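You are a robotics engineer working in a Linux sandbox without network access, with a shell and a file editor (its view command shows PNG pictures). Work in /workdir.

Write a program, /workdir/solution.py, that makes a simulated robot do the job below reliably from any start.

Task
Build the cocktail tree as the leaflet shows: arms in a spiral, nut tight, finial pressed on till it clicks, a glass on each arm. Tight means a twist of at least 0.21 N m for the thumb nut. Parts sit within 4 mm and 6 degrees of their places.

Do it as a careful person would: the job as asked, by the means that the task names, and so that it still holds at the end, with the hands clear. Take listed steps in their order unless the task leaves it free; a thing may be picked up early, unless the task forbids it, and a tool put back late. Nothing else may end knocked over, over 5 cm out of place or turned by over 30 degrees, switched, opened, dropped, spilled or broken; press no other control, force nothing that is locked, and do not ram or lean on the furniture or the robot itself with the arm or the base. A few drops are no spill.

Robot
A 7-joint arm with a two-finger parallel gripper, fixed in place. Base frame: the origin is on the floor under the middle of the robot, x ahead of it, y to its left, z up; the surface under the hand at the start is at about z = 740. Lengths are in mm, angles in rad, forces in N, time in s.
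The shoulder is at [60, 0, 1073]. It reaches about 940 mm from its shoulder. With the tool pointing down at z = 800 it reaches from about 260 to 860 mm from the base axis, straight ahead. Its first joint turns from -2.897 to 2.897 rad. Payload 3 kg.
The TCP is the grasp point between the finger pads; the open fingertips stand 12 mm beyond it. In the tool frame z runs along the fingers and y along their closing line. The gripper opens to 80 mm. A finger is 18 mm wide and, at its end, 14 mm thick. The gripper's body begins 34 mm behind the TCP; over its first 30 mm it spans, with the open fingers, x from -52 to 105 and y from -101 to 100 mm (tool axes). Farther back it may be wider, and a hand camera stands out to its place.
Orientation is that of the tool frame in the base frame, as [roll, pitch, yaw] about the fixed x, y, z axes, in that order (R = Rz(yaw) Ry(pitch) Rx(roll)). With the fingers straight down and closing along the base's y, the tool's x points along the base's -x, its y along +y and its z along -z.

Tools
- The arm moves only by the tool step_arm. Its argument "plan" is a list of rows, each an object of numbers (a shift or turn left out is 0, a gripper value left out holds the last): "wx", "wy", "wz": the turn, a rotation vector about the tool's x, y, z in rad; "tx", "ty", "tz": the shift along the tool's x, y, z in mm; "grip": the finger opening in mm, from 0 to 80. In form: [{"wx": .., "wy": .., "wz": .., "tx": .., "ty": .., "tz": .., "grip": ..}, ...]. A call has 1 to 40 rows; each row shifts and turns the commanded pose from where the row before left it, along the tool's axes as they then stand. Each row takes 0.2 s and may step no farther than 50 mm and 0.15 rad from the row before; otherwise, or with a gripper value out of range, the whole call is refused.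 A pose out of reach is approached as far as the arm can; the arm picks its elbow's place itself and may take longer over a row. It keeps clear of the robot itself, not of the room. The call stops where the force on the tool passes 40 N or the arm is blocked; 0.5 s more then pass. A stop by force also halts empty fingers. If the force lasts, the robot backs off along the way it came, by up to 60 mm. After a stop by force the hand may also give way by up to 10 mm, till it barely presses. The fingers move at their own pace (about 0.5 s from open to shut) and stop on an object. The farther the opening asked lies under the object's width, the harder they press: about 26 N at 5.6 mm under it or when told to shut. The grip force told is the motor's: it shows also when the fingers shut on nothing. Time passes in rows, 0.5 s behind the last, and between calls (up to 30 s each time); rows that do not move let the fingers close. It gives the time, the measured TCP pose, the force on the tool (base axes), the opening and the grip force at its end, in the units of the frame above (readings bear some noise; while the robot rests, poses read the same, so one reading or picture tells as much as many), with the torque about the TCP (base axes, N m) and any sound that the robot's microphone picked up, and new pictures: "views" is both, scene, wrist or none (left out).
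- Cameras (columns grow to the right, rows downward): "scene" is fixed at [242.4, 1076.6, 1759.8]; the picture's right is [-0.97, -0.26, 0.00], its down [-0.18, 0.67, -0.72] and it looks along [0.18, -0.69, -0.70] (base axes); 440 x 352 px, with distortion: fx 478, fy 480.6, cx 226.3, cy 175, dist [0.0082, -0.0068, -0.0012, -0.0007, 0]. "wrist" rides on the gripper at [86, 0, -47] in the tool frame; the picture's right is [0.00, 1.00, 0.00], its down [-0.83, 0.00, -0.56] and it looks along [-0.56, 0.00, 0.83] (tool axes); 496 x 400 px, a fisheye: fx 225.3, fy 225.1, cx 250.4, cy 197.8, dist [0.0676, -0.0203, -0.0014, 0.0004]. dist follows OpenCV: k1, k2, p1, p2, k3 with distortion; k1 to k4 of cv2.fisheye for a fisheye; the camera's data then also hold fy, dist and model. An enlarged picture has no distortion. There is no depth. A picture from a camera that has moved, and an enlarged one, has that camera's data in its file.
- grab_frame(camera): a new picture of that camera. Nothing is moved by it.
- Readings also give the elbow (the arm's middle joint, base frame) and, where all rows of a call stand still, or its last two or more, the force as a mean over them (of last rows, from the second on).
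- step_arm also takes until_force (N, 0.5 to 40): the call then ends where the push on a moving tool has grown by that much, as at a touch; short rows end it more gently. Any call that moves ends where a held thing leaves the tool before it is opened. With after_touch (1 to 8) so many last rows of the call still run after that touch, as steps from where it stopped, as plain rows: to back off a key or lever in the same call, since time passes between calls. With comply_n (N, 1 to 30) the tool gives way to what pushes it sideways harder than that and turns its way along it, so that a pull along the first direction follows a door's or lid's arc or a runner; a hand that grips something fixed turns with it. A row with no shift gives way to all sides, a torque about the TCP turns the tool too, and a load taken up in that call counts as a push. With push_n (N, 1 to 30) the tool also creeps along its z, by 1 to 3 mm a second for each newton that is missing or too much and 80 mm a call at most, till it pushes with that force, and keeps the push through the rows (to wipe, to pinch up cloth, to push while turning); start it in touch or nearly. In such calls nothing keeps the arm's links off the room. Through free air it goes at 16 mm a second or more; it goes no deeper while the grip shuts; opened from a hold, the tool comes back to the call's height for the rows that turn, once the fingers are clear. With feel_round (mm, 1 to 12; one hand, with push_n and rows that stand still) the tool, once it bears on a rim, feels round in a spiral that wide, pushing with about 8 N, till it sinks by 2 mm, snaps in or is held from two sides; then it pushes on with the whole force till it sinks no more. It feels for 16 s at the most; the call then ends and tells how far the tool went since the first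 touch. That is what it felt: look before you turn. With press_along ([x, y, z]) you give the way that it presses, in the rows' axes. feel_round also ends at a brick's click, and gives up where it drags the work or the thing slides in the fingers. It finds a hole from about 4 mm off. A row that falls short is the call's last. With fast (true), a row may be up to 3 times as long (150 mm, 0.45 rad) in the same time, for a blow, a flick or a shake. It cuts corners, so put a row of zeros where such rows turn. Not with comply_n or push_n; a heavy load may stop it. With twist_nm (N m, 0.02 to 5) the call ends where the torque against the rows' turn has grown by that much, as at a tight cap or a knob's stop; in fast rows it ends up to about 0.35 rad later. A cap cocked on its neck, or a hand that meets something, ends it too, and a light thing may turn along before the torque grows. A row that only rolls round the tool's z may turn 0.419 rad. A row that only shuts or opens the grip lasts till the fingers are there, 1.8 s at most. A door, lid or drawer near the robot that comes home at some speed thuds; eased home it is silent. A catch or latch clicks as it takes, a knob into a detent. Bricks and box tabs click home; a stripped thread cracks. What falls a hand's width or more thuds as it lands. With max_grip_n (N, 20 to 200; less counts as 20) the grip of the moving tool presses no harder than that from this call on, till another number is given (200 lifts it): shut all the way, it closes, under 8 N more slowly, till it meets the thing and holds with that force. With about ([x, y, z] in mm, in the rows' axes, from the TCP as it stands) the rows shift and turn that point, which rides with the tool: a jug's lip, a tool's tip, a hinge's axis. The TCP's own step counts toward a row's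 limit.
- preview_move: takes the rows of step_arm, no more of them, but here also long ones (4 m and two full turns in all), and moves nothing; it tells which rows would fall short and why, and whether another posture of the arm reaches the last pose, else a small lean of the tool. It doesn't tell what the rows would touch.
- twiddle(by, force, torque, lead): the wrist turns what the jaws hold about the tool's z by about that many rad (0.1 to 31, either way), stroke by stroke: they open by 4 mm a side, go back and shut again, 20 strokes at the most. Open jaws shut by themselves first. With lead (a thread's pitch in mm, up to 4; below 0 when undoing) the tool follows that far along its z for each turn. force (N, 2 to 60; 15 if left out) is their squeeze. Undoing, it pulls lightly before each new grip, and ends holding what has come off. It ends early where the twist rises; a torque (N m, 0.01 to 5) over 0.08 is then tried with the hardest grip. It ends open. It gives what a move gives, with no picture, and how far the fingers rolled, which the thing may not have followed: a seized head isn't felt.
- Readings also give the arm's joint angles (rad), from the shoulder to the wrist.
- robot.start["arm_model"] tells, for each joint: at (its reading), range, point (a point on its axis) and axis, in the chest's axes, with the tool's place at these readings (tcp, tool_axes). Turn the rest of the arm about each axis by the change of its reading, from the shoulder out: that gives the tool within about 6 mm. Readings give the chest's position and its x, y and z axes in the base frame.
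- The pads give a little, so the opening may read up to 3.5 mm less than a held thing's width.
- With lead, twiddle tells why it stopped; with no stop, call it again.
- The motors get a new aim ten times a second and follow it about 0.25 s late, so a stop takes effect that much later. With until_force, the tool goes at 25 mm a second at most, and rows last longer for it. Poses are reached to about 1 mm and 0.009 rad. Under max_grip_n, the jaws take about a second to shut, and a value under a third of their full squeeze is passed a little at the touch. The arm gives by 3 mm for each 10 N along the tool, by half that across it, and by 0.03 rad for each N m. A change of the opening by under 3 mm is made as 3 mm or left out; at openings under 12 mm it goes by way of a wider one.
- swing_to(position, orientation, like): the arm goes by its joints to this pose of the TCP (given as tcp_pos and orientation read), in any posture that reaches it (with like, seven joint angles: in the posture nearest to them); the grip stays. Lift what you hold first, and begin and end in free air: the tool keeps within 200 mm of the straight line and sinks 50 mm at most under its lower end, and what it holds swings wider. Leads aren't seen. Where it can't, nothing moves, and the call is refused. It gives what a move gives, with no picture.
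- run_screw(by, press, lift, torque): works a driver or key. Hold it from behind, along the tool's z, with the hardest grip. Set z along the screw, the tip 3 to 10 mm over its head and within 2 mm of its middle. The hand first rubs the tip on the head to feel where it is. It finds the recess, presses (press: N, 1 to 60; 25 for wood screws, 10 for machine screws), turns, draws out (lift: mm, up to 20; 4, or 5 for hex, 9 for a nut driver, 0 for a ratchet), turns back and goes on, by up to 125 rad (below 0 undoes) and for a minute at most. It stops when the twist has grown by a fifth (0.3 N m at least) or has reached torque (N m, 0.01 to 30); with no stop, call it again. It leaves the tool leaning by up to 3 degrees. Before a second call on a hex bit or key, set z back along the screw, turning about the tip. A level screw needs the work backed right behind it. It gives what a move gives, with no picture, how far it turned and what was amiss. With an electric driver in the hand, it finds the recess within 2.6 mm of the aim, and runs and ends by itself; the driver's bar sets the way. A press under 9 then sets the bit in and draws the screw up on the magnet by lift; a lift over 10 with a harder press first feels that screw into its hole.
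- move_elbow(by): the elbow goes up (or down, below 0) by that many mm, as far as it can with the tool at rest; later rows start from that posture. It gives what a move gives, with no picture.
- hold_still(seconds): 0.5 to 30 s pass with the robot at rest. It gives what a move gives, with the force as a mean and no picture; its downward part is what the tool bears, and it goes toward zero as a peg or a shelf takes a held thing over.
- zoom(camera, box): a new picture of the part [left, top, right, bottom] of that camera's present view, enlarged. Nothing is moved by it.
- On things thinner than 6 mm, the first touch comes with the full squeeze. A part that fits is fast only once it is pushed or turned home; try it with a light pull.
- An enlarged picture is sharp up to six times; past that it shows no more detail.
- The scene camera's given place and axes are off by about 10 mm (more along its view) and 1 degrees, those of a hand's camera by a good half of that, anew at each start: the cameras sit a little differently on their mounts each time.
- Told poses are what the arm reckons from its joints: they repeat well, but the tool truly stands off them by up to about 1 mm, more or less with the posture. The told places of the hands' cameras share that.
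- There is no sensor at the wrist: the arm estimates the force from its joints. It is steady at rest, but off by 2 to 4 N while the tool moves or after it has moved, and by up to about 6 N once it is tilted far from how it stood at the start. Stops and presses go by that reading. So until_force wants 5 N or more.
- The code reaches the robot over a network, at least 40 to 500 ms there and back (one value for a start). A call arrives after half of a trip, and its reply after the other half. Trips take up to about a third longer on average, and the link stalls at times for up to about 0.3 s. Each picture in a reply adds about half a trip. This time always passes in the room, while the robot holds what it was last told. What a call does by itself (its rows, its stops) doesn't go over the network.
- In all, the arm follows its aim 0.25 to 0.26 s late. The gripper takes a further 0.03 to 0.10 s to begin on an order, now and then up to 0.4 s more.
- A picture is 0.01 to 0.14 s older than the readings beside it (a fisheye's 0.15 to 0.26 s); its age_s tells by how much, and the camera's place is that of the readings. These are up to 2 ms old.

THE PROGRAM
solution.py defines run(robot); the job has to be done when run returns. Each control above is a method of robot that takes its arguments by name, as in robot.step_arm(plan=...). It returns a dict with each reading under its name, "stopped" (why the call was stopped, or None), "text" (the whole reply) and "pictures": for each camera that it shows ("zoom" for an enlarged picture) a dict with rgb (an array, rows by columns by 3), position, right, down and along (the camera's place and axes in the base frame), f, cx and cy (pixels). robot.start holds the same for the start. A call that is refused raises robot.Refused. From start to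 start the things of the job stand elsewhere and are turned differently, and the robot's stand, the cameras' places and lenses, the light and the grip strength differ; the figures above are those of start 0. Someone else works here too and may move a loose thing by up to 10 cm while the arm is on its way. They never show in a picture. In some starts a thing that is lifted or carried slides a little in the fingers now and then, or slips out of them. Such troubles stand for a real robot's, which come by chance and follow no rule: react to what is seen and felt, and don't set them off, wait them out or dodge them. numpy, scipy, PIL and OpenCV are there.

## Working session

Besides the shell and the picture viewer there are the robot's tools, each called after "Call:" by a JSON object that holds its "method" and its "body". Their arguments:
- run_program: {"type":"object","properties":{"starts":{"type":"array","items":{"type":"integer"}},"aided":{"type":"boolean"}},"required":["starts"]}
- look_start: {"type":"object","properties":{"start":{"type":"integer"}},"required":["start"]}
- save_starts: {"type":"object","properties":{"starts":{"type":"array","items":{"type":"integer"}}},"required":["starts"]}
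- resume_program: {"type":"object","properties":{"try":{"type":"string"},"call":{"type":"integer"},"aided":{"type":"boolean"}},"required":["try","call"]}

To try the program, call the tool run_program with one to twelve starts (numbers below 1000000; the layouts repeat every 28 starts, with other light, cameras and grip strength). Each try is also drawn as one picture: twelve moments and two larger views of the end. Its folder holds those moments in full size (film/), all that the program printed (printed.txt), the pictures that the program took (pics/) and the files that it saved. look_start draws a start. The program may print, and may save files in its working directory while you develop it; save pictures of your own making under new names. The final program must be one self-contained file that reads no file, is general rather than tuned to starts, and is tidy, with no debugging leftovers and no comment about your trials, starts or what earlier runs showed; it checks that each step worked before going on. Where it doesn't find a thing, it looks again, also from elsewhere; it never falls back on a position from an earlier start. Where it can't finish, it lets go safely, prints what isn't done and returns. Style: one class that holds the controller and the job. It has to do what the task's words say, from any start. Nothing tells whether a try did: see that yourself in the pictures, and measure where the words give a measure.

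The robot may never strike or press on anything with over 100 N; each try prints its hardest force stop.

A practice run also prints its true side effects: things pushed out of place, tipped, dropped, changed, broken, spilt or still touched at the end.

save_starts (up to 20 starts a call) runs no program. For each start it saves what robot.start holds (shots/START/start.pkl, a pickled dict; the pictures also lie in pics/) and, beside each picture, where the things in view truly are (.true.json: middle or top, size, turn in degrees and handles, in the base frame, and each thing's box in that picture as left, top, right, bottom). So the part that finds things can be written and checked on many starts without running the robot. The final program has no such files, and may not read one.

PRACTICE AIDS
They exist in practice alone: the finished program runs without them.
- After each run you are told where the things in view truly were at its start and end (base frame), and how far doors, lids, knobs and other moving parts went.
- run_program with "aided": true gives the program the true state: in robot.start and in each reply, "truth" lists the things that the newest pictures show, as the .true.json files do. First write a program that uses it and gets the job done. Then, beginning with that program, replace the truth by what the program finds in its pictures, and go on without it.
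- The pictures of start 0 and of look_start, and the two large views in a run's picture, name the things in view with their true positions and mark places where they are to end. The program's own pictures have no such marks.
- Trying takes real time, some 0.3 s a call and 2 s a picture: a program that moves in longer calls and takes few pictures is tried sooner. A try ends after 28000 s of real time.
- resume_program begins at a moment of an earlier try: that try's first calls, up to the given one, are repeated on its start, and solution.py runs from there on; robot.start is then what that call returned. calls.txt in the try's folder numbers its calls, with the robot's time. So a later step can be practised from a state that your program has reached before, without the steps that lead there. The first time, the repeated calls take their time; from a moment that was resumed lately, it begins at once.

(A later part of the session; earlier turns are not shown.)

```bash
cd /workdir; ls; ls dev src; wc -l src/*.py; cat dev/mk.py; cat dev/lint.py
```

```text
dev
mont.py
pics
runs
shots
solution.py
src
start0
t.py
v
dev:
base.py
c1.py
c2.py
c3.py
c4.py
c5.py
c6.py
cal.pkl
cold.py
collect.py
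ed.py
exp.py
final_a.py
fk.py
harness.py
lg.sh
lint.py
meas.py
mk.py
mkcold.py
mos.py
mt.py
off.py
rp.py
rs.py
src_021
src_027
t17.py
t18.py
t19.py
t20.py
t21.py
t22.py
tl.py

src:
a_geom.py
b_fit.py
c_map.py
d_room.py
e_ctl.py
  181 src/a_geom.py
  328 src/b_fit.py
  234 src/c_map.py
  138 src/d_room.py
  862 src/e_ctl.py
 1743 total
# usage: mk.py final | mk.py [stop=expr] [from=try:call] [custom=file] [keep=0]
import sys,base64,glob
src=''.join(open(f).read().rstrip('\n')+'\n\n\n' for f in sorted(glob.glob('/workdir/src/?_*.py'))).rstrip('\n')+'\n'
while '\n\n\n\n' in src: src=src.replace('\n\n\n\n','\n\n\n')
if sys.argv[1:]!=['final']:
    o=dict(a.split('=',1) for a in sys.argv[1:])
    src+=open('/workdir/dev/harness.py').read()+f"STOP={o.get('stop')}\nKEEP={o.get('keep',1)}\n"
    if 'from' in o:
        t,c=o['from'].split(':'); f=glob.glob(f'/workdir/runs/{t}*/state_{c}.pkl')[0]
        src+=f"CALL={c}\nSTATE={base64.b64encode(open(f,'rb').read())!r}\n"
    else: src+="STATE=None\n"
    if 'custom' in o: src+=open(o['custom']).read()
open('/workdir/solution.py','w').write(src); compile(src,'s','exec')
import ast,collections,builtins,re
s=open('/workdir/solution.py').read(); t=ast.parse(s)
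loads=collections.Counter(n.id for n in ast.walk(t) if isinstance(n,ast.Name) and isinstance(n.ctx,ast.Load))
attrs=collections.Counter(n.attr for n in ast.walk(t) if isinstance(n,ast.Attribute) and isinstance(n.ctx,ast.Load))
top=set()
for n in t.body:
    if isinstance(n,ast.Assign): top|={x.id for g in n.targets for x in ast.walk(g) if isinstance(x,ast.Name)}
    elif isinstance(n,(ast.FunctionDef,ast.ClassDef)): top.add(n.name)
    elif isinstance(n,(ast.Import,ast.ImportFrom)): top|={a.asname or a.name for a in n.names}
print('unused top',[n for n in top if not loads[n]])
C=[n for n in t.body if isinstance(n,ast.ClassDef)][0]
print('unused methods',[f.name for f in C.body if isinstance(f,ast.FunctionDef) and not attrs[f.name]])
print('unused attrs',{n.attr for n in ast.walk(t) if isinstance(n,ast.Attribute) and isinstance(n.ctx,ast.Store) and not attrs[n.attr]})
kw={k.arg for n in ast.walk(t) if isinstance(n,ast.Call) and getattr(n.func,'id','')in('Record','new_part') for k in n.keywords if k.arg}
print('unused fields',[k for k in kw if not attrs[k]])
for f in [n for n in t.body if isinstance(n,ast.FunctionDef)]+[n for n in C.body if isinstance(n,ast.FunctionDef)]:
    st={n.id for n in ast.walk(f) if isinstance(n,ast.Name) and isinstance(n.ctx,ast.Store)}|{a.arg for n in ast.walk(f) if isinstance(n,ast.arguments) for a in n.args+[n.vararg,n.kwarg] if a}|{n.name for n in ast.walk(f) if isinstance(n,(ast.FunctionDef,ast.ExceptHandler)) and n is not f and n.name}
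    ld={n.id for n in ast.walk(f) if isinstance(n,ast.Name) and isinstance(n.ctx,ast.Load)}
    if st-ld-{'_'}: print('unused local',f.name,st-ld-{'_'})
    if ld-st-top-set(dir(builtins)): print('UNDEFINED',f.name,ld-st-top-set(dir(builtins)))
    if st&top: print('shadows',f.name,st&top)
meth={f.name for f in C.body if isinstance(f,ast.FunctionDef)}|{n.attr for n in ast.walk(C) if isinstance(n,ast.Attribute) and isinstance(n.ctx,ast.Store)}
print('undefined self',{n.attr for n in ast.walk(C) if isinstance(n,ast.Attribute) and getattr(n.value,'id','')=='self' and n.attr not in meth})
L=s.split('\n'); print(len(L),'lines')
for i,l in enumerate(L):
    if len(l)>120: print(i+1,len(l),l.strip())
```

```bash
cd /workdir; sed -n 1,420p src/e_ctl.py
```

```text
class CocktailTree:
    """The controller and the job. A setback raises RuntimeError, and the step is tried anew."""

    def __init__(self, robot):
        self.robot = robot
        self.reply = robot.start
        self.lens = robot.start["pictures"]["wrist"]
        self.tint = table_tint(self.lens["rgb"])
        self.mount = np.zeros(6)
        self.foot = self.room = None
        self.first_angle = 0.0
        self.parts, self.doubted, self.balked, self.built = [], [], [], []
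        self.held = None
        self.at_tree = self.clicked = self.fell_short = False
        joints = self.reply["joint angles"]
        self.yaw = joints[0] + joints[2] - joints[6]
        self.adopt_pose()

    # ---------------------------------------------------------------- motion

    @property
    def tcp(self):
        return np.array(self.reply["tcp_pos"], float)

    @property
    def gap(self):
        return self.reply["finger_gap"]

    def call(self, control, **arguments):
        self.reply = getattr(self.robot, control)(**arguments)
        self.clicked |= any(note.startswith("heard") and ("snap" in note or "click" in note)
                            for note in self.reply["text"].splitlines())
        return self.reply

    def adopt_pose(self):
        """Takes the measured pose for the commanded one, as the arm does after a stop."""
        self.aim, self.axes = self.tcp, read_axes(self.reply)
        self.yaw += wrap(bearing(self.axes[:, 1]) - PI / 2 - self.yaw)
        self.tilt = np.arctan2(self.axes[:, 2] @ heading(self.yaw), -self.axes[2, 2])

    def rows_through(self, poses, step):
        """Rows that lead through (position, yaw, tilt) poses; the aim goes to the last."""
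        rows = []
        for pose in poses:
            start = np.r_[self.aim, self.yaw, self.tilt]
            way = np.r_[pose] - start
            count = int(max(1, np.ceil(np.linalg.norm(way[:3]) / step), np.ceil(np.hypot(*way[3:]) / 0.13)))
            for i in range(1, count + 1):
                *position, self.yaw, self.tilt = start + way * i / count
                axes = hand_axes(self.yaw, self.tilt)
                shift = (position - self.aim) @ self.axes
                spin = Rotation.from_matrix(self.axes.T @ axes).as_rotvec()
                rows.append(dict(zip(("tx", "ty", "tz", "wx", "wy", "wz"), map(float, (*shift, *spin)))))
                self.aim, self.axes = np.array(position), axes
        return rows

    def follow(self, poses, step=45.0, grip=None, **options):
        """Moves through the poses and tells whether the hand got to the last."""
        rows = self.rows_through(poses, step)
        if grip is not None:
            rows[0]["grip"] = float(grip)
        for first in range(0, len(rows), 40):
            reply = self.call("step_arm", plan=rows[first:first + 40], **options)
            self.fell_short = "out of reach" in reply["text"]
            if reply["stopped"] or self.fell_short:
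                self.adopt_pose()
                return False
        return True

    def move(self, position, yaw=None, tilt=None, **options):
        pose = position, self.yaw if yaw is None else yaw, self.tilt if tilt is None else tilt
        return self.follow([pose], **options)

    def rise(self, height, **options):
        return self.move(self.aim + height * UP, **options)

    def lower_to(self, z, force=8.0):
        """Goes straight down to a height; tells whether it got there without a touch."""
        return self.move(at_height(self.aim, z), step=5.0, until_force=force)

    def settle(self, position, yaw, tilt, point=np.zeros(3)):
        """Eases the hand to a pose close by, and works off the arm's own error at a point of the tool frame."""
        goal = position + hand_axes(yaw, tilt) @ point
        free = self.move(position, yaw, tilt, **({"until_force": 12} if position[2] < self.aim[2] - 8 else {}))
        for _ in range(2):
            miss = goal - self.tcp - read_axes(self.reply) @ point
            if free and np.linalg.norm(miss[:2]) > 0.55:
                free = self.move(self.aim + 0.7 * miss.clip(-2, 2))
        self.check_hold()
        if not free:
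            raise RuntimeError("the hand met something at the tree")

        self.call("step_arm", plan=[{"grip": float(opening)}])

    def load(self):
        """The held part as balls in the tool frame."""
        points = self.held.origin + rims_of(self.held.kind) @ self.held.axes.T
        return np.column_stack([points, np.zeros(len(points))])

    def body_at(self, position, yaw, tilt, opening, swivel=0.3, loaded=False):
        """The balls of the hand, its load and the forearm at a pose, and the reach to spare."""
        axes = hand_axes(yaw, tilt)
        limbs, spans = zip(*[forearm(position, axes, angle) for angle in (0, -swivel, swivel)])
        carried = [HAND, fingers(opening)] + ([self.load()] if loaded and self.held is not None else [])
        reach = min(STRETCHED - spans[0], apart(position - WRIST_BACK * axes[:, 2], SHOULDER) - FOLDED)
        return np.vstack([placed(np.vstack(carried), position, axes), *limbs]), reach

    def clearance(self, position, yaw, tilt, opening, columns, beneath=False):
        """How far the robot at a pose is from the columns, the room and the ends of its reach."""
        balls, reach = self.body_at(position, yaw, tilt, opening)
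        twist = abs(yaw - bearing(position - SHOULDER) - PI / 4)
        return min(column_gaps(columns, balls, beneath).min(), room_gaps(self.room, balls).min() - 6, reach,
                   12 + 30 * max(0.0, 2.9 - twist), 18 + 40 * wrist_bend(position, hand_axes(yaw, tilt)))

    def travel(self, position, yaw, tilt, grip=None):
        """Goes to a pose in an arc about the robot, away from the walls and over all that stands in the way."""
        self.raise_elbow()
        columns = self.obstacles()
        opening = max(self.gap, grip or 0)
        ends = np.array([[apart(p, SHOULDER), bearing(p - SHOULDER), p[2], *angles]
                         for p, *angles in ((self.aim, self.yaw, self.tilt), (position, yaw, tilt))])
        swing = np.hypot(yaw - self.yaw, tilt - self.tilt)
        count = int(np.ceil(max(apart(self.aim, position) / 36, swing / 0.125, 1)))
        poses = []
        for i, (radius, azimuth, z, *angles) in enumerate(np.linspace(*ends, count + 1)):
            point = at_height(SHOULDER + radius * heading(azimuth), z)
            for _ in range(30):
                balls, reach = self.body_at(point, *angles, opening, 0.6, True)
                if i in (0, count) or (room_gaps(self.room, balls).min() > 25 and reach > 0):
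                    break
                inward = at_height(SHOULDER + 400 * heading(bearing(self.foot - SHOULDER)), z) - point
                point = point + 8 * unit(inward)
            poses.append((point + max(0.0, clear_lift(columns, balls)) * UP, *angles))
        heights = ndimage.maximum_filter1d([pose[0][2] for pose in poses], 3)
        poses = [(at_height(point, z), *angles) for (point, *angles), z in zip(poses, heights)]
        arrived = self.follow(poses + [(position, yaw, tilt)], grip=grip)
        self.check_hold()
        if not arrived:
            raise RuntimeError("the arm was stopped on its way")
        self.raise_elbow()

    def raise_elbow(self):
        """Brings the elbow back over the line to the hand if it has wandered aside."""
        if abs((self.reply["elbow"] - SHOULDER) @ heading(bearing(self.aim - SHOULDER) + PI / 2)) > 120:
            self.call("move_elbow", by=200)
            self.adopt_pose()
        if np.linalg.norm(self.aim - self.tcp) > 2.0:
            self.adopt_pose()

    def unwind(self, stuck=False):
        """Undoes a twist of the upper arm or the wrist, high above the table."""
        joints = self.reply["joint angles"]
        if abs(joints[2]) < 0.8 and abs(joints[4]) < 2.0 and not stuck:
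            return
        azimuth = bearing(self.aim - SHOULDER)
        position = at_height(SHOULDER + np.clip(apart(self.aim, SHOULDER), 420, 520) * heading(azimuth), TABLE + 310)
        yaw = np.clip(self.yaw, azimuth - 1.5, azimuth + 3.0)
        try:
            self.travel(position, yaw, 0.0)
        except RuntimeError:
            if not self.fell_short or self.aim[2] < TABLE + 150:
                raise
        orientation = Rotation.from_matrix(hand_axes(yaw, 0.0)).as_euler("xyz")
        try:
            self.call("swing_to", position=position.tolist(), orientation=orientation.tolist(),
                      like=np.array([azimuth, 0.0, 0.0, 2.3, 0.0, 0.9, azimuth - yaw]).tolist())
        except self.robot.Refused:
            return
        self.yaw = yaw
        self.adopt_pose()
        self.check_hold()

    # ---------------------------------------------------------------- seeing

    def view_of(self, picture):
        told = np.array(picture["position"], float), picture_axes(picture)
        tool = told[1] @ CAMERA_AXES.T
        rgb = picture["rgb"].astype(np.float32)
        view = Record(told=told, tool=tool, tcp=told[0] - tool @ CAMERA_PLACE, gap=self.gap, rgb=rgb,
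                      tone=cv2.GaussianBlur(np.sqrt(rgb), (0, 0), 0.8),
                      focus=np.array([picture["f"], picture.get("fy", picture["f"])]),
                      centre=np.array([picture["cx"], picture["cy"]]),
                      dist=picture["dist"] if picture.get("model") == "fisheye" else None)
        return mounted(view, self.mount)

    def look(self):
        return self.view_of(self.robot.grab_frame(camera="wrist")["pictures"]["wrist"])

    def look_closely(self, *balls):
        """An enlarged picture that holds the balls, each a centre and a radius."""
        tool = read_axes(self.reply)
        lens = self.view_of(self.lens)
        lens.eye, lens.axes = posed(self.tcp + tool @ CAMERA_PLACE, tool @ CAMERA_AXES, self.mount)
        rim = np.vstack([lens.axes.T[:2], -lens.axes.T[:2]])
        pixels = project(lens, np.vstack([centre + radius * rim for centre, radius in balls]))
        size = np.array(lens.rgb.shape[1::-1])
        middle = (pixels.min(0) + pixels.max(0)) / 2
        half = np.clip(np.ptp(pixels, axis=0) / 2, 38, 150)
        middle = np.clip(middle, half, size - half)
        box = [int(edge) for edge in (*(middle - half), *(middle + half))]
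        return self.view_of(self.robot.zoom(camera="wrist", box=box)["pictures"]["zoom"])

    def look_at_part(self, kind, origin, axes, slack):
        """An enlarged picture of a part at a pose, with some room about it."""
        radius, height = BULK[kind]
        if kind == "arm":
            return self.look_closely((origin + axes @ [0, 0, 6], HUB_RADIUS + slack),
                                     (origin + axes @ [ARM_SPAN, 0, 6], CUP_RADIUS + slack))
        middle = origin + (kind != "finial") * height / 2 * axes[:, 2]
        return self.look_closely((middle, np.hypot(radius, height / 2) + slack))

    def bring_camera(self, point, back, z, yaw, tilt):
        """Takes the camera to a level distance behind a point, with the TCP at a height."""
        eye = hand_axes(yaw, tilt) @ posed(CAMERA_PLACE, CAMERA_AXES, self.mount)[0]
        self.travel(at_height(point - back * heading(yaw) - eye, z), yaw, tilt)

    def take_stock(self):
        view = self.look()
        kind, _ = STEPS[min(len(self.built), len(STEPS) - 1)]
        lost = kind if sum(not part.tipped for part in self.loose(kind)) < self.needed(kind) else None
        self.parts = spot_parts(view, self.tint, self.room, self.tree(self.built), self.parts, lost)
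        return view

    # -------------------------------------------------- the tree and the table

    def seat(self, kind, tier):
        """Where a part belongs on the tree."""
        angle = self.first_angle + tier * 2 * PI / TIERS
        place = self.foot + (COLLAR_TOP + tier * (ARM_HEIGHT + SPACER_HEIGHT)) * UP
        shift = {"arm": 0 * UP, "spacer": ARM_HEIGHT * UP, "nut": ARM_HEIGHT * UP,
                 "finial": (TABLE + FINIAL_HOME - BALL_RADIUS - place[2]) * UP,
                 "glass": ARM_SPAN * heading(angle) + CUP_FLOOR * UP}[kind]
        return new_part(kind, place + shift, angle)

    def tree(self, steps):
        """The columns of the tree with these steps done."""
        x, y, _ = self.foot
        return np.vstack([[x, y, FOOT_RADIUS, TABLE + FOOT_EDGE + 6, TABLE], [x, y, HUB_RADIUS, TABLE + STUD_TOP, TABLE],
                          *[columns_of(self.seat(*step)) for step in steps]])

    def obstacles(self, *besides):
        parts = [part for part in self.parts if not any(part is other for other in besides)]
        return np.vstack([self.tree(self.built), *map(columns_of, parts)])

    def find_foot(self):
        """Spots the tree's foot, from further places if need be."""
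        foot = spot_foot(self.view_of(self.lens), self.tint)
        self.move(at_height(self.aim, max(self.aim[2], TABLE + 310)))
        for azimuth in (0.0, 0.4, -0.4, 0.0):
            if foot is None:
                self.move(at_height(SHOULDER + 400 * heading(azimuth), TABLE + 340), azimuth, -0.2)
                foot = spot_foot(self.look(), self.tint)
        if foot is None:
            raise RuntimeError("the tree's foot is not in sight")
        self.foot = foot
        self.room = Record(origin=foot, axes=turn(bearing(foot - SHOULDER) * UP), low=[-200, -320], high=[200, 320],
                           walls=[], leaflet=None)
        self.unwind()

    def calibrate(self):
        """Finds how the camera sits on its mount, and the foot's exact place, from all round the foot."""
        azimuth = bearing(self.foot - SHOULDER)
        views = []
        for spin, back, height in ((-1.7, 95, 270), (0, 12, 260), (0, 130, 320), (1.7, 95, 270), (2.6, 10, 260)):
            self.bring_camera(self.foot, back, TABLE + height, azimuth + spin, 0.0)
            views.append(self.look_closely((self.foot + 8 * UP, 90), (self.foot + 190 * UP, 30)))
        mount, foot, agreeing = fit_mount(views, self.foot)
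        if agreeing < 4:
            self.foot = foot if agreeing > 1 else self.foot
            raise RuntimeError("the pictures of the foot do not agree")
        self.mount, self.foot = mount, foot

    def read_hexagon(self):
        """Lets the first arm point along that flat of the pole which best faces the robot."""
        home = bearing(SHOULDER - self.foot)
        self.bring_camera(self.foot, 0, TABLE + STUD_TOP + 70, self.yaw, -0.2)
        view = self.look_closely((self.foot + HEX_TOP * UP, 15))
        fit = locate([view], pole_outline, self.foot, LEVEL, [4, 4, 0.2, 0, 0, 0.55], 0.45, 7)
        if fit.share < 0.62:
            self.bring_camera(self.foot, 0, self.aim[2], workable(self.yaw + 1.2, self.foot), -0.2)
            raise RuntimeError("the pole's flats are not to be seen")
        self.first_angle = home + wrap(bearing(fit.axes[:, 0]) - home, PI / 3)

    def refind_tree(self):
        """Finds the tree's place and turn anew, in case it has been moved."""
        self.bring_camera(self.foot, 40, TABLE + 310, workable(self.yaw + 0.8, self.foot), 0.0)
        view = self.look_closely((self.foot, 180))
        rim = locate([view], foot_outline, self.foot, LEVEL, [112, 112, 0.5, 0, 0, 0], 4.0)
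        if rim.share > 0.5:
            self.foot = at_height(rim.origin, TABLE)
        arms = [self.seat(*step) for step in self.built if step[0] == "arm"]
        if not arms:
            return self.read_hexagon()
        fit = locate([view], arm_outline, *frame_of(arms[-1]), [3, 3, 3, 0, 0.05, 0.8], 2.0, 80)
        if fit.share > 0.45:
            self.first_angle += wrap(bearing(fit.axes[:, 0]) - arms[-1].angle)

    def look_out(self, along, across, yaw):
        """Takes stock from high above a place that is given in the table's frame."""
        room = self.room
        point = room.origin + room.axes @ [along, np.clip(across, room.low[1] + 180, room.high[1] - 180), 0]
        point = SHOULDER + min(apart(point, SHOULDER), 680) * heading(bearing(point - SHOULDER))
        self.travel(at_height(point, TABLE + 310), bearing(room.axes[:, 0]) + yaw, -0.3, grip=80)
        return self.take_stock()

    def survey(self):
        """Charts the room and lists the loose parts."""
        views = []
        for lookout in LOOKOUTS:
            views.append(self.look_out(*lookout))
            if len(views) > 1:
                self.room = chart_room(views, self.tint, self.foot)
            if len(views) >= 4 and all(len(self.loose(kind)) >= self.needed(kind) for kind in GRIPS):
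                break

    def needed(self, kind):
        return sum(step[0] == kind for step in STEPS[len(self.built):])

    def loose(self, kind):
        """The loose parts of a kind, nearest the tree first; doubtful ones come last."""
        def doubts(part):
            return sum(other.kind == kind and apart(other.place, part.place) < 15 for other in self.doubted)

        parts = [part for part in self.parts if part.kind == kind and doubts(part) < 2]
        return sorted(parts, key=lambda part: (doubts(part), apart(columns_of(part), self.foot).min()))

    def search(self, kind):
        for lookout in LOOKOUTS:
            if len(self.loose(kind)) < self.needed(kind):
                self.look_out(*lookout)
        if not self.loose(kind):
            self.doubted = []
            raise RuntimeError(f"no {kind} is in sight")

    # ---------------------------------------------------------- taking parts

    def approach(self, position, yaw, tilt, opening, columns, sideways):
        """Where the hand hovers, told from a grasp, and its clearance from there: from above, or in under the arms."""
        if not sideways:
            return 65 * UP, self.clearance(position, yaw, tilt, opening, columns)
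        outward = np.sign(heading(yaw) @ (position - self.foot)) * heading(yaw)
        hover = max(45.0, BY_THE_TREE + 10 - apart(position, self.foot)) * outward + 15 * UP
        clearance = self.clearance(position + hover, yaw, tilt, opening, columns)
        for share in np.linspace(0, 0.8, 5):
            if clearance >= 0:
                clearance = min(clearance, self.clearance(position + share * hover, yaw, tilt, opening, columns, True))
        return hover, clearance

    def best_grasp(self, part, columns, spare=False, sideways=False):
        """The clearest grasp that lets a part go on the tree; a spare grasp only serves to shift it."""
        grasps = []
        crosswise = spare and part.exact and (part.tipped == 1 or part.kind == "finial")
        for rank, (along, opening, yaws, tilts) in enumerate(holds_of(part, spare)):
            for tilt, yaw in product(tilts, workable(part.angle + np.array(yaws), part.place)):
                position = grip_place(part, along, yaw, tilt) if opening else hook_place(cup_of(part), yaw, tilt)
                hover, clearance = self.approach(position, yaw, tilt, opening, columns, sideways and opening > 0)
                blind = screened(position + hover + hand_axes(yaw, tilt) @ CAMERA_PLACE, part.place + 8 * UP, columns, 6.0)
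                balks = sum(apart(other.position, position) < 15 and np.hypot(other.yaw - yaw, other.tilt - tilt) < 0.4
                            for other in self.balked)
                merit = min(clearance, 22) + 100 * min(clearance - LEAST_CLEARANCE, 0)
                merit -= 20 * abs(tilt - tilts[0]) + 1.5 * abs(yaw - self.yaw) + 30 * balks + 25 * blind + 10 * rank
                merit -= 15 * (crosswise and abs(np.sin(yaw - part.angle)) > 0.3)
                grasps.append(Record(position=position, yaw=yaw, tilt=tilt, opening=opening, hover=hover,
                                     clearance=clearance, spare=spare, merit=merit))
        return max(grasps, key=lambda grasp: grasp.merit)

    def plan_grasp(self, part, ignored=None):
        columns = self.obstacles(part, ignored)
        grasp = self.best_grasp(part, columns)
        for sideways in (False, True)[:1 + self.by_the_tree(part)]:
            if grasp.clearance < LEAST_CLEARANCE:
                grasp = max(grasp, self.best_grasp(part, columns, True, sideways), key=lambda option: option.clearance)
        return grasp

    def by_the_tree(self, part):
        return bool(apart(columns_of(part), self.foot).min() < BY_THE_TREE)

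    def choose(self, kind):
        """The next part of a kind: one that the tree will soon overhang, else the nearest that lies handily."""
        self.search(kind)
        for part in self.loose(kind):
            grasp = self.plan_grasp(part) if self.by_the_tree(part) else self.best_grasp(part, self.obstacles(part))
            if grasp.clearance >= LEAST_CLEARANCE:
                return part
        return max(self.loose(kind), key=lambda part: min(self.plan_grasp(part).clearance, 15))

    def usable_grasp(self, part):
        grasp = self.plan_grasp(part)
        if grasp.clearance < 0:
            self.doubted.append(part)
            raise RuntimeError(f"the hand has no room to take the {part.kind}")
        return grasp

    def measure(self, part):
        """Corrects a loose part's record by a close look."""
        slack = 14 + BULK[part.kind][0] * (part.tipped and not part.exact)
        fit = locate_part(self.look_at_part(part.kind, *frame_of(part), slack), part)
        confirms = part.exact and fit.tipped == part.tipped and apart(fit.place, part.place) < 3
        if fit.share < LEAST_SHARE[part.kind] - 0.12 * confirms:
            part.score, part.exact = 0.0, False
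            self.doubted.append(part)
            raise RuntimeError(f"the {part.kind} is not where it seemed")
        vars(part).update(vars(new_part(part.kind, fit.place, fit.angle, tipped=fit.tipped, exact=True)))

    def reach_for(self, part):
        """Brings the hand close to a part, looking on the way; gives the part as it now lies, and its grasp."""
        self.unwind()
        grasp = self.usable_grasp(part)
        self.travel(at_height(grasp.position + grasp.hover, TABLE + 175), grasp.yaw, grasp.tilt, grip=grasp.opening)
        self.take_stock()
        near = [other for other in self.parts if other.kind == part.kind and apart(other.place, part.place) < 125]
        if not near:
            raise RuntimeError(f"the {part.kind} is no longer there")
        part = min(near, key=lambda other: apart(other.place, part.place))
        grasp = self.usable_grasp(part)
        for looks_left in (3, 2, 1, 0):
            self.travel(grasp.position + grasp.hover, grasp.yaw, grasp.tilt, grip=grasp.opening)
            if looks_left:
                self.measure(part)
```

```bash
cd /workdir; sed -n 420,862p src/e_ctl.py
```

```text
                self.measure(part)
                grasp = self.usable_grasp(part)
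            turned = np.hypot(grasp.yaw - self.yaw, grasp.tilt - self.tilt)
            if turned < 0.35 and np.linalg.norm(grasp.position + grasp.hover - self.aim) < 25:
                break
        return part, grasp

    def close_in(self, grasp):
        near = grasp.position + 4 * UP
        self.move(grasp.position + 0.7 * grasp.hover, grasp.yaw, grasp.tilt, grip=grasp.opening)
        self.move(near, step=5.0, until_force=8)
        if np.linalg.norm(self.aim - near) > 1.5 or not self.move(self.aim + grasp.position - self.tcp, until_force=10):
            self.balked.append(grasp)
            raise RuntimeError("the fingers met something on their way in")

    def pinch(self, part, grasp):
        self.set_grip(0)
        width = self.gap if grasp.spare else GRIPS[part.kind].width
        if self.gap < EMPTY_GAP or abs(self.gap - width) > 4:
            self.set_grip(grasp.opening)
            raise RuntimeError(f"the fingers missed the {part.kind}")
        tool = read_axes(self.reply)
        origin, axes = frame_of(part)
        self.held = Record(kind=part.kind, angle=part.angle - self.yaw, width=min(self.gap, width + 1), grasp=grasp,
                           tipped=part.tipped * grasp.spare, astray=part.tipped or grasp.spare,
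                           origin=(origin - self.tcp) @ tool * [1, grasp.spare, 1], axes=tool.T @ axes)
        self.parts = [other for other in self.parts if other is not part]

    def grab(self, part, grasp):
        """Takes a part; a hand that goes in under the arms backs out again, with the part or without."""
        try:
            self.close_in(grasp)
            self.pinch(part, grasp)
        finally:
            if grasp.hover[:2].any():
                self.move(grasp.position + grasp.hover, step=15.0)

    def check_hold(self):
        """A gap that has narrowed tells that the part has shifted in the fingers, or has left them."""
        if self.held is None or self.gap > max(self.held.width - 5, EMPTY_GAP):
            return
        self.set_grip(0)
        if self.gap > EMPTY_GAP:
            self.held.width = self.gap
            self.regrip()
        kind, self.held = self.held.kind, None
        raise RuntimeError(f"the {kind} slipped out of the fingers")

    def release(self, opening):
        self.set_grip(opening)
        self.held = None

    def open_spots(self, near):
        """Places on the table where the hand has room to work, the best first."""
        room = self.room
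        grid = np.mgrid[room.low[0] + 70:room.high[0] - 140:25, room.low[1] + 140:room.high[1] - 140:25, :1]
        spots = room.origin + grid.reshape(3, -1).T @ room.axes.T
        spots = spots[(np.abs(apart(spots, SHOULDER) - 520) < 170) & (apart(spots, self.foot) > 240)]
        balls = np.column_stack([spots, np.zeros(len(spots))])
        free = np.minimum(column_gaps(self.obstacles(), balls), room_gaps(room, balls) - 40)
        return spots[np.argsort(0.1 * apart(spots, near) - free.clip(None, 130))]

    def resting_pose(self, spot, yaw):
        """The hand pose that has the held part on the table: as it lay, or as upright as the camera allows."""
        held = self.held
        upright = np.clip(self.holding_pose(spot, yaw)[2], -0.9, 0.9)
        for tilt in np.arange(held.grasp.tilt if held.tipped or held.kind == "finial" else upright, -1.0, -0.03):
            axes = hand_axes(yaw, tilt)
            height = max(fingertip_height(tilt), -placed(self.load(), 0, axes)[:, 2].min() - 1)
            if tilt < 0 or placed(HAND, height * UP, axes)[:, 2].min() > 7:
                break
        along = LYING[held.kind, held.tipped].along if held.tipped else 0.0
        return at_height(spot - axes @ (held.origin + along * held.axes[:, 2]), TABLE + height), yaw, tilt

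    def put_down(self):
        """Sets the held part on an open spot, turned so that it is easy to take."""
        held, columns = self.held, self.obstacles()
        last = max(i for i, step in enumerate(STEPS) if step[0] == held.kind)
        crowded = np.vstack([columns, self.tree(STEPS[:last])])
        options = []
        for spot, aside in product(self.open_spots(self.aim)[:100], (1.0, -1.0, 0.0, 2.0, -2.0)):
            angle = bearing(SHOULDER - spot) + aside
            part = new_part(held.kind, spot, angle, tipped=held.tipped, score=0.9, exact=True)
            pose = self.resting_pose(spot, workable(angle - held.angle, spot))
            clearance = self.clearance(*pose, held.grasp.opening, columns)
            options.append((min(clearance, self.best_grasp(part, crowded).clearance), part, pose))
            if options[-1][0] > 18:
                break
        _, part, (position, yaw, tilt) = max(options, key=lambda option: option[0])
        self.travel(position + 45 * UP, yaw, tilt)
        self.lower_to(position[2], 6.0)
        self.release(held.grasp.opening)
        self.rise(70)
        self.parts.append(part)

    def drag(self, arm, grasp):
        """Hooks the shut fingers into an arm's cup and draws it towards an open spot, standing up on the way."""
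        self.parts = [other for other in self.parts if other is not arm]
        columns, cup = self.obstacles(), cup_of(arm)
        options = []
        for spot, ease in product(self.open_spots(cup)[:40], (1.0, 0.5, 0.0)):
            shift = (spot - cup) * min(1.0, 170 / apart(spot, cup))
            way = [(cup + share * shift, grasp.tilt * (1 - share * ease)) for share in np.linspace(0.2, 1, 5)]
            poses = [(hook_place(point, grasp.yaw, tilt), grasp.yaw, tilt) for point, tilt in way]
            track = np.array([[*point, 30.0] for point in np.linspace(cup, cup + shift, 10)])
            clearances = [self.clearance(*pose, 0, columns) for pose in poses]
            merit = min(column_gaps(columns, track).min(), 20, *clearances) + 0.1 * min(clearances[-1], 22)
            options.append((merit, shift, poses))
        _, shift, poses = max(options, key=lambda option: option[0])
        self.close_in(grasp)
        offset = self.aim - grasp.position
        self.follow([(position + offset, *angles) for position, *angles in poses], step=12.0, until_force=15)
        self.move(self.aim - 5 * unit(shift))
        self.rise(160)
        self.take_stock()

    def shift(self, part, grasp):
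        """Brings a part that is under the hand to a handier place."""
        if grasp.opening:
            self.grab(part, grasp)
            self.put_down()
        else:
            self.drag(part, grasp)

    def unblock(self, part):
        """Shifts the neighbour that is most in the way of taking a part."""
        options = [(min(self.plan_grasp(other).clearance, self.plan_grasp(part, other).clearance), other)
                   for other in self.parts if other is not part and apart(other.place, part.place) < 240]
        clearance, other = max(options, key=lambda option: option[0], default=(-np.inf, None))
        if clearance > max(self.plan_grasp(part).clearance + 1, 0):
            self.shift(*self.reach_for(other))

    def take(self, kind):
        """Gets a part of a kind into the hand, first shifting it if it lies awkwardly."""
        for _ in range(6):
            part = self.choose(kind)
            if self.plan_grasp(part).clearance < LEAST_CLEARANCE:
                self.unblock(part)
            part, grasp = self.reach_for(part)
            if not grasp.spare and not part.tipped:
                return self.grab(part, grasp)
            self.shift(part, grasp)
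        raise RuntimeError(f"the {kind} cannot be brought to a handy place")

    def make_room(self):
        """Shifts the parts that the growing tree would put out of the hand's reach."""
        for kind in GRIPS:
            turns = [i for i, step in enumerate(STEPS) if step[0] == kind]
            for part, index in zip(self.loose(kind), turns):
                if kind == "finial" and apart(part.place, self.foot) < 260:
                    part, _ = self.reach_for(part)
                now, later = (max(self.best_grasp(part, self.tree(STEPS[:count]), spare).clearance
                                  for spare in (False, True)) for count in (0, index))
                if later < min(14, now - 1):
                    self.shift(*self.reach_for(part))

    # -------------------------------------------------------- building the tree

    def held_frame(self):
        tool = read_axes(self.reply)
        return self.tcp + tool @ self.held.origin, tool @ self.held.axes

    def look_in_hand(self):
        """Measures how the part sits between the fingers; one that sits badly is to be taken anew."""
        held = self.held
        origin, axes = self.held_frame()
        view = self.look_at_part(held.kind, origin, axes, 12)
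        ranges, lever = ([5, 0.8, 6, 0.01, 0.12, 0.015], 50) if held.kind == "arm" else ([3, 0.8, 6, 0.02, 0.12, 0], 20)
        fit = locate([view], OUTLINES[held.kind], origin, axes, ranges, 1.2, lever)
        if fit.share < 0.72:
            wide = locate([view], OUTLINES[held.kind], origin, axes, np.array(ranges) * [3, 1, 3, 1, 3, 1], 1.8, lever)
            fit = wide if wide.share > fit.share + 0.08 else fit
        if fit.share >= LEAST_SHARE[held.kind]:
            tool = read_axes(self.reply)
            held.origin, held.axes = (fit.origin - self.tcp) @ tool, tool.T @ fit.axes
        low, high = GRIPS[held.kind].leans
        if fit.share < LEAST_SHARE[held.kind] or not low < self.holding_pose(self.foot, 0.0)[2] < high:
            self.regrip()

    def regrip(self):
        self.held.astray = True
        raise RuntimeError(f"the {self.held.kind} sits badly in the fingers")

    def holding_pose(self, origin, yaw):
        """The hand pose that has the held part upright at a place; an arm takes its turn from yaw too."""
        tilt = np.arctan2(-self.held.axes[0, 2], -self.held.axes[2, 2])
        if self.held.kind == "arm":
            yaw -= wrap(bearing(hand_axes(0.0, tilt) @ self.held.axes[:, 0]) - PI)
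        return origin - hand_axes(yaw, tilt) @ self.held.origin, yaw, tilt

    def align(self, origin, yaw):
        """Brings the held part upright to a place close by."""
        self.settle(*self.holding_pose(origin, yaw), self.held.origin)

    def sink(self, z, force):
        """Lowers the held part to a height or a touch; gives how far above that height it is."""
        self.lower_to(self.aim[2] + z - self.held_frame()[0][2], force)
        self.check_hold()
        return self.held_frame()[0][2] - z

    def threaded(self, z, force):
        """Lowers the held part along the pole, and gives the height at which it is then seen."""
        self.sink(z, force)
        self.look_in_hand()
        return self.held_frame()[0][2]

    def over_stud(self, yaw):
        """Measures the stud's place with the hand turned as it will be there, and brings the part over it."""
        position, turned, tilt = self.holding_pose(self.foot + (STUD_TOP + 28) * UP, yaw)
        self.bring_camera(self.foot, 15, position[2], turned, tilt)
        view = self.look_closely((self.foot + STUD_TOP * UP, 16))
        fit = locate([view], stud_outline, self.foot, LEVEL, [6, 6, 0.2, 0, 0, 0], 0.4)
        if fit.share < 0.58:
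            self.refind_tree()
            raise RuntimeError("the stud is not where it was")
        self.foot = at_height(fit.origin, TABLE)
        self.at_tree = True
        self.move(*self.holding_pose(self.foot + (STUD_TOP + 28) * UP, yaw))
        self.check_hold()
        self.look_in_hand()
        self.align(self.foot + (STUD_TOP + 4) * UP, yaw)

    def let_go(self, opening):
        self.release(opening)
        self.rise(60)

    def fit_arm(self, seat):
        yaw = workable(seat.angle + PI, self.foot)
        self.over_stud(yaw)
        if self.threaded(TABLE + STUD_FOOT + 3, 8.0) > TABLE + STUD_FOOT + 12:
            raise RuntimeError("the arm's hub caught on the stud")
        self.align(self.foot + (STUD_FOOT + 3) * UP, yaw)
        if self.threaded(max(TABLE + HEX_TOP - 7, seat.place[2] + 1), 10.0) > TABLE + HEX_TOP - 1.5:
            raise RuntimeError("the arm's hub caught on the pole")
        for _ in range(3):
            if self.sink(min(seat.place[2] + 0.5, self.held_frame()[0][2]), 12.0) < 4:
                break
            self.look_in_hand()
            self.align(at_height(self.foot, self.held_frame()[0][2] + 1), yaw)
        self.let_go(GRIPS["arm"].opening)

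    def fit_spacer(self, _seat):
        """Threads the spacer on until the stud is close under the hand's body, and lets it slide down the pole."""
        self.over_stud(bearing(self.foot - SHOULDER))
        self.lower_to(TABLE + STUD_TOP - 29.5, 10.0)
        self.check_hold()
        if self.held_frame()[0][2] > TABLE + STUD_FOOT + 3:
            raise RuntimeError("the spacer caught on the stud")
        self.let_go(GRIPS["spacer"].opening)

    def fit_nut(self, seat):
        self.over_stud(bearing(self.foot - SHOULDER))
        if self.sink(seat.place[2] + 4, 7.0) > 9:
            raise RuntimeError("the nut caught on the stud")
        self.let_go(GRIPS["nut"].opening)

    def tighten(self, seat, nut):
        """Runs the nut down the stud until it stands the twist, and sees that it is home."""
        grip, yaw = GRIPS["nut"], bearing(self.foot - SHOULDER)
        position = at_height(nut.origin, max(nut.origin[2], seat.place[2]) + grip.height)
        self.travel(position + 60 * UP, yaw, 0.0, grip=grip.opening)
        self.settle(position, yaw, 0.0)
        for _ in range(4):
            stopped = self.call("twiddle", by=17, force=15, torque=NUT_TORQUE, lead=THREAD_PITCH)["stopped"]
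            self.adopt_pose()
            if stopped:
                break
        self.move(at_height(self.aim, seat.place[2] + grip.height))
        tight = any(self.twist_stood() >= NUT_TIGHT for _ in range(3))
        self.let_go(grip.opening)
        nut = self.find_on_tree(seat)
        if not tight or nut is None or nut.origin[2] > seat.place[2] + 3:
            raise RuntimeError("the nut is not tight yet")

    def twist_stood(self):
        """The twist that the nut stands under the hardest grip, told against the open hand's readings."""
        def torque():
            self.follow([(self.aim, self.yaw - 0.025, 0.0)] * 4)
            return self.reply["moment"][2]

        self.set_grip(GRIPS["nut"].opening)
        free = np.mean([torque() for _ in range(3)])
        self.set_grip(0)
        return np.mean([torque() for _ in range(6)]) - free

    def roomiest_yaw(self, origin, opening, columns):
        """The yaw at which the hand is clearest of the columns while it has its part at a place."""
        def room(yaw):
            return self.clearance(*self.holding_pose(origin, yaw), opening, columns)

        yaw = max(workable(ALL_ROUND, origin), key=lambda yaw: min(room(yaw), 22) - abs(yaw - self.yaw))
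        if room(yaw) < LEAST_CLEARANCE / 2:
            self.regrip()
        return yaw

    def fit_finial(self, seat):
        """Sets the finial's neck on the stud, feeling about if it catches, and presses it down."""
        home, opening = seat.place[2] + BALL_RADIUS, GRIPS["finial"].opening
        above = self.foot + (STUD_TOP + NECK_END) * UP
        arms = np.vstack([columns_of(self.seat("arm", tier)) for tier in range(TIERS)])
        yaw = self.roomiest_yaw(at_height(self.foot, home), opening, arms)
        self.travel(*self.holding_pose(above + 22 * UP, yaw))
        self.at_tree, self.clicked = True, False
        for ahead, aside in ((0, 0), (1.5, 0), (-1.5, 0), (0, 1.5), (0, -1.5)):
            self.look_in_hand()
            self.align(above + ahead * heading(yaw) + aside * heading(yaw + PI / 2) + 4 * UP, yaw)
            if self.sink(home - 2, 8.0) < 6:
                break
            self.rise(8)
        else:
            self.refind_tree()
            raise RuntimeError("the finial caught on the stud")
        if not self.clicked:
            self.sink(home - 12, 24.0)
        self.let_go(opening)

    def press_home(self, finial):
        """Presses the finial from above with the shut fingertips."""
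        yaw, top = bearing(self.foot - SHOULDER), finial.origin + (BALL_RADIUS + 12) * UP
        self.travel(top + 30 * UP, yaw, 0.0, grip=0)
        self.settle(top + 12 * UP, yaw, 0.0)
        self.lower_to(top[2] - 16, 32.0)
        self.rise(50)
        if not self.clicked:
            raise RuntimeError("the finial does not click")

    def fit_glass(self, seat):
        yaw = self.roomiest_yaw(seat.place, 62, self.obstacles())
        self.travel(*self.holding_pose(seat.place + 62 * UP, yaw))
        view = self.look_closely((seat.place, CUP_RADIUS + 16))
        fit = locate([view], cup_outline, seat.place - CUP_FLOOR * UP, LEVEL, [10, 10, 1.5, 0.02, 0.02, 0], 1.2)
        if fit.share < 0.55:
            self.refind_tree()
            raise RuntimeError("the arm's cup is not where it should be")
        self.first_angle += wrap(bearing(fit.origin - self.foot) - seat.angle)
        floor = fit.origin + CUP_FLOOR * UP
        self.look_in_hand()
        yaw = self.roomiest_yaw(floor, 62, self.obstacles())
        self.travel(*self.holding_pose(floor + 62 * UP, yaw))
        self.at_tree = True
        self.align(floor + 14 * UP, yaw)
        if self.sink(floor[2] - 1.5, 6.0) > 6:
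            raise RuntimeError("the glass caught on the cup's rim")
        self.let_go(62)

    def find_on_tree(self, seat):
        """Looks for a part on its seat, from several sides if need be; gives its fit, or None."""
        origin = seat.place + {"finial": BALL_RADIUS, "nut": 4.0, "arm": 1.5}.get(seat.kind, 0.0) * UP
        axes = turn(seat.angle * UP)
        spin, lever = {"arm": (0.11, 50), "nut": (0.27, 15)}.get(seat.kind, (0, 25))
        for aside in (None, 0.0, 1.2, -1.2):
            if aside is not None:
                self.bring_camera(seat.place, 70, TABLE + STUD_TOP + 65, bearing(self.foot - SHOULDER) + aside, 0.0)
            view = self.look_at_part(seat.kind, origin, axes, 10)
            ranges = [2.5, 2.5, 6, 0, 0.1 * (seat.kind == "arm"), spin]
            fit = locate([view], OUTLINES[seat.kind], origin, axes, ranges, 1.3, lever)
            if fit.share > LEAST_SHARE[seat.kind] and np.linalg.norm(fit.origin - origin) < 6.5:
                return fit
        return None

    def do_step(self, kind, tier):
        """Puts a part on the tree, unless an earlier attempt has left it there, and makes it fast."""
        fit = self.find_on_tree(self.seat(kind, tier)) if self.at_tree and self.held is None else None
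        if fit is None:
            self.at_tree = False
            if self.held is None:
                self.take(kind)
            getattr(self, f"fit_{kind}")(self.seat(kind, tier))
            fit = self.find_on_tree(self.seat(kind, tier))
        if fit is None:
            self.refind_tree()
            raise RuntimeError(f"the {kind} is not on its seat")
        if kind == "arm":
            self.first_angle += wrap(bearing(fit.axes[:, 0]) - self.seat(kind, tier).angle)
        elif kind == "nut":
            self.tighten(self.seat(kind, tier), fit)
        elif kind == "finial" and not self.clicked:
            self.press_home(fit)
        self.at_tree = False
        self.built.append((kind, tier))

    # ---------------------------------------------------------------- the job

    def recover(self):
        """Draws the hand up and out of a setback, and looks at the table."""
        self.adopt_pose()
        if self.foot is None:
            return
        stuck = self.fell_short
        load = 0.0 if self.held is None else self.aim[2] - self.held_frame()[0][2] + 10
        clear = TABLE + (STUD_TOP + 45 + load if apart(self.aim, self.foot) < 130 else 180)
        self.rise(max(0.0, clear - self.aim[2]))
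        self.check_hold()
        if stuck and self.aim[2] > clear - 25:
            self.unwind(True)
        if self.held is not None and self.held.astray:
            self.at_tree = False
            self.put_down()
        elif self.held is None and self.parts:
            self.take_stock()

    def persist(self, action, *arguments):
        for attempt in range(ATTEMPTS):
            try:
                if attempt:
                    self.recover()
                return action(*arguments)
            except (RuntimeError, ValueError, self.robot.Refused) as setback:
                reason = setback
                print(f"Setback: {reason}.")
        raise RuntimeError(reason)

    def withdraw(self):
        """Sets down whatever is in the hand and draws the hand back from the table."""
        if self.held is not None:
            self.put_down()
        azimuth = bearing(self.foot - SHOULDER)
        self.travel(at_height(SHOULDER + 380 * heading(azimuth), TABLE + 320), azimuth, 0.0, grip=80)

    def build(self):
        try:
            for action in (self.find_foot, self.calibrate, self.read_hexagon, self.survey, self.make_room):
                self.persist(action)
            for step in STEPS:
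                self.persist(self.do_step, *step)
            print("The cocktail tree is built.")
        except RuntimeError as setback:
            missing = [kind if kind in ("nut", "finial") else f"{kind} {tier + 1}"
                       for kind, tier in STEPS if (kind, tier) not in self.built]
            print(f"Stopped, as {setback}. Not done: {', '.join(missing)}.")
        if self.foot is not None:
            try:
                self.persist(self.recover)
                self.persist(self.withdraw)
            except RuntimeError as setback:
                print(f"The hand could not draw back, as {setback}.")
                if self.held is not None:
                    self.lower_to(TABLE + fingertip_height(self.tilt))
                    self.let_go(self.held.grasp.opening)


def run(robot):
    CocktailTree(robot).build()
```

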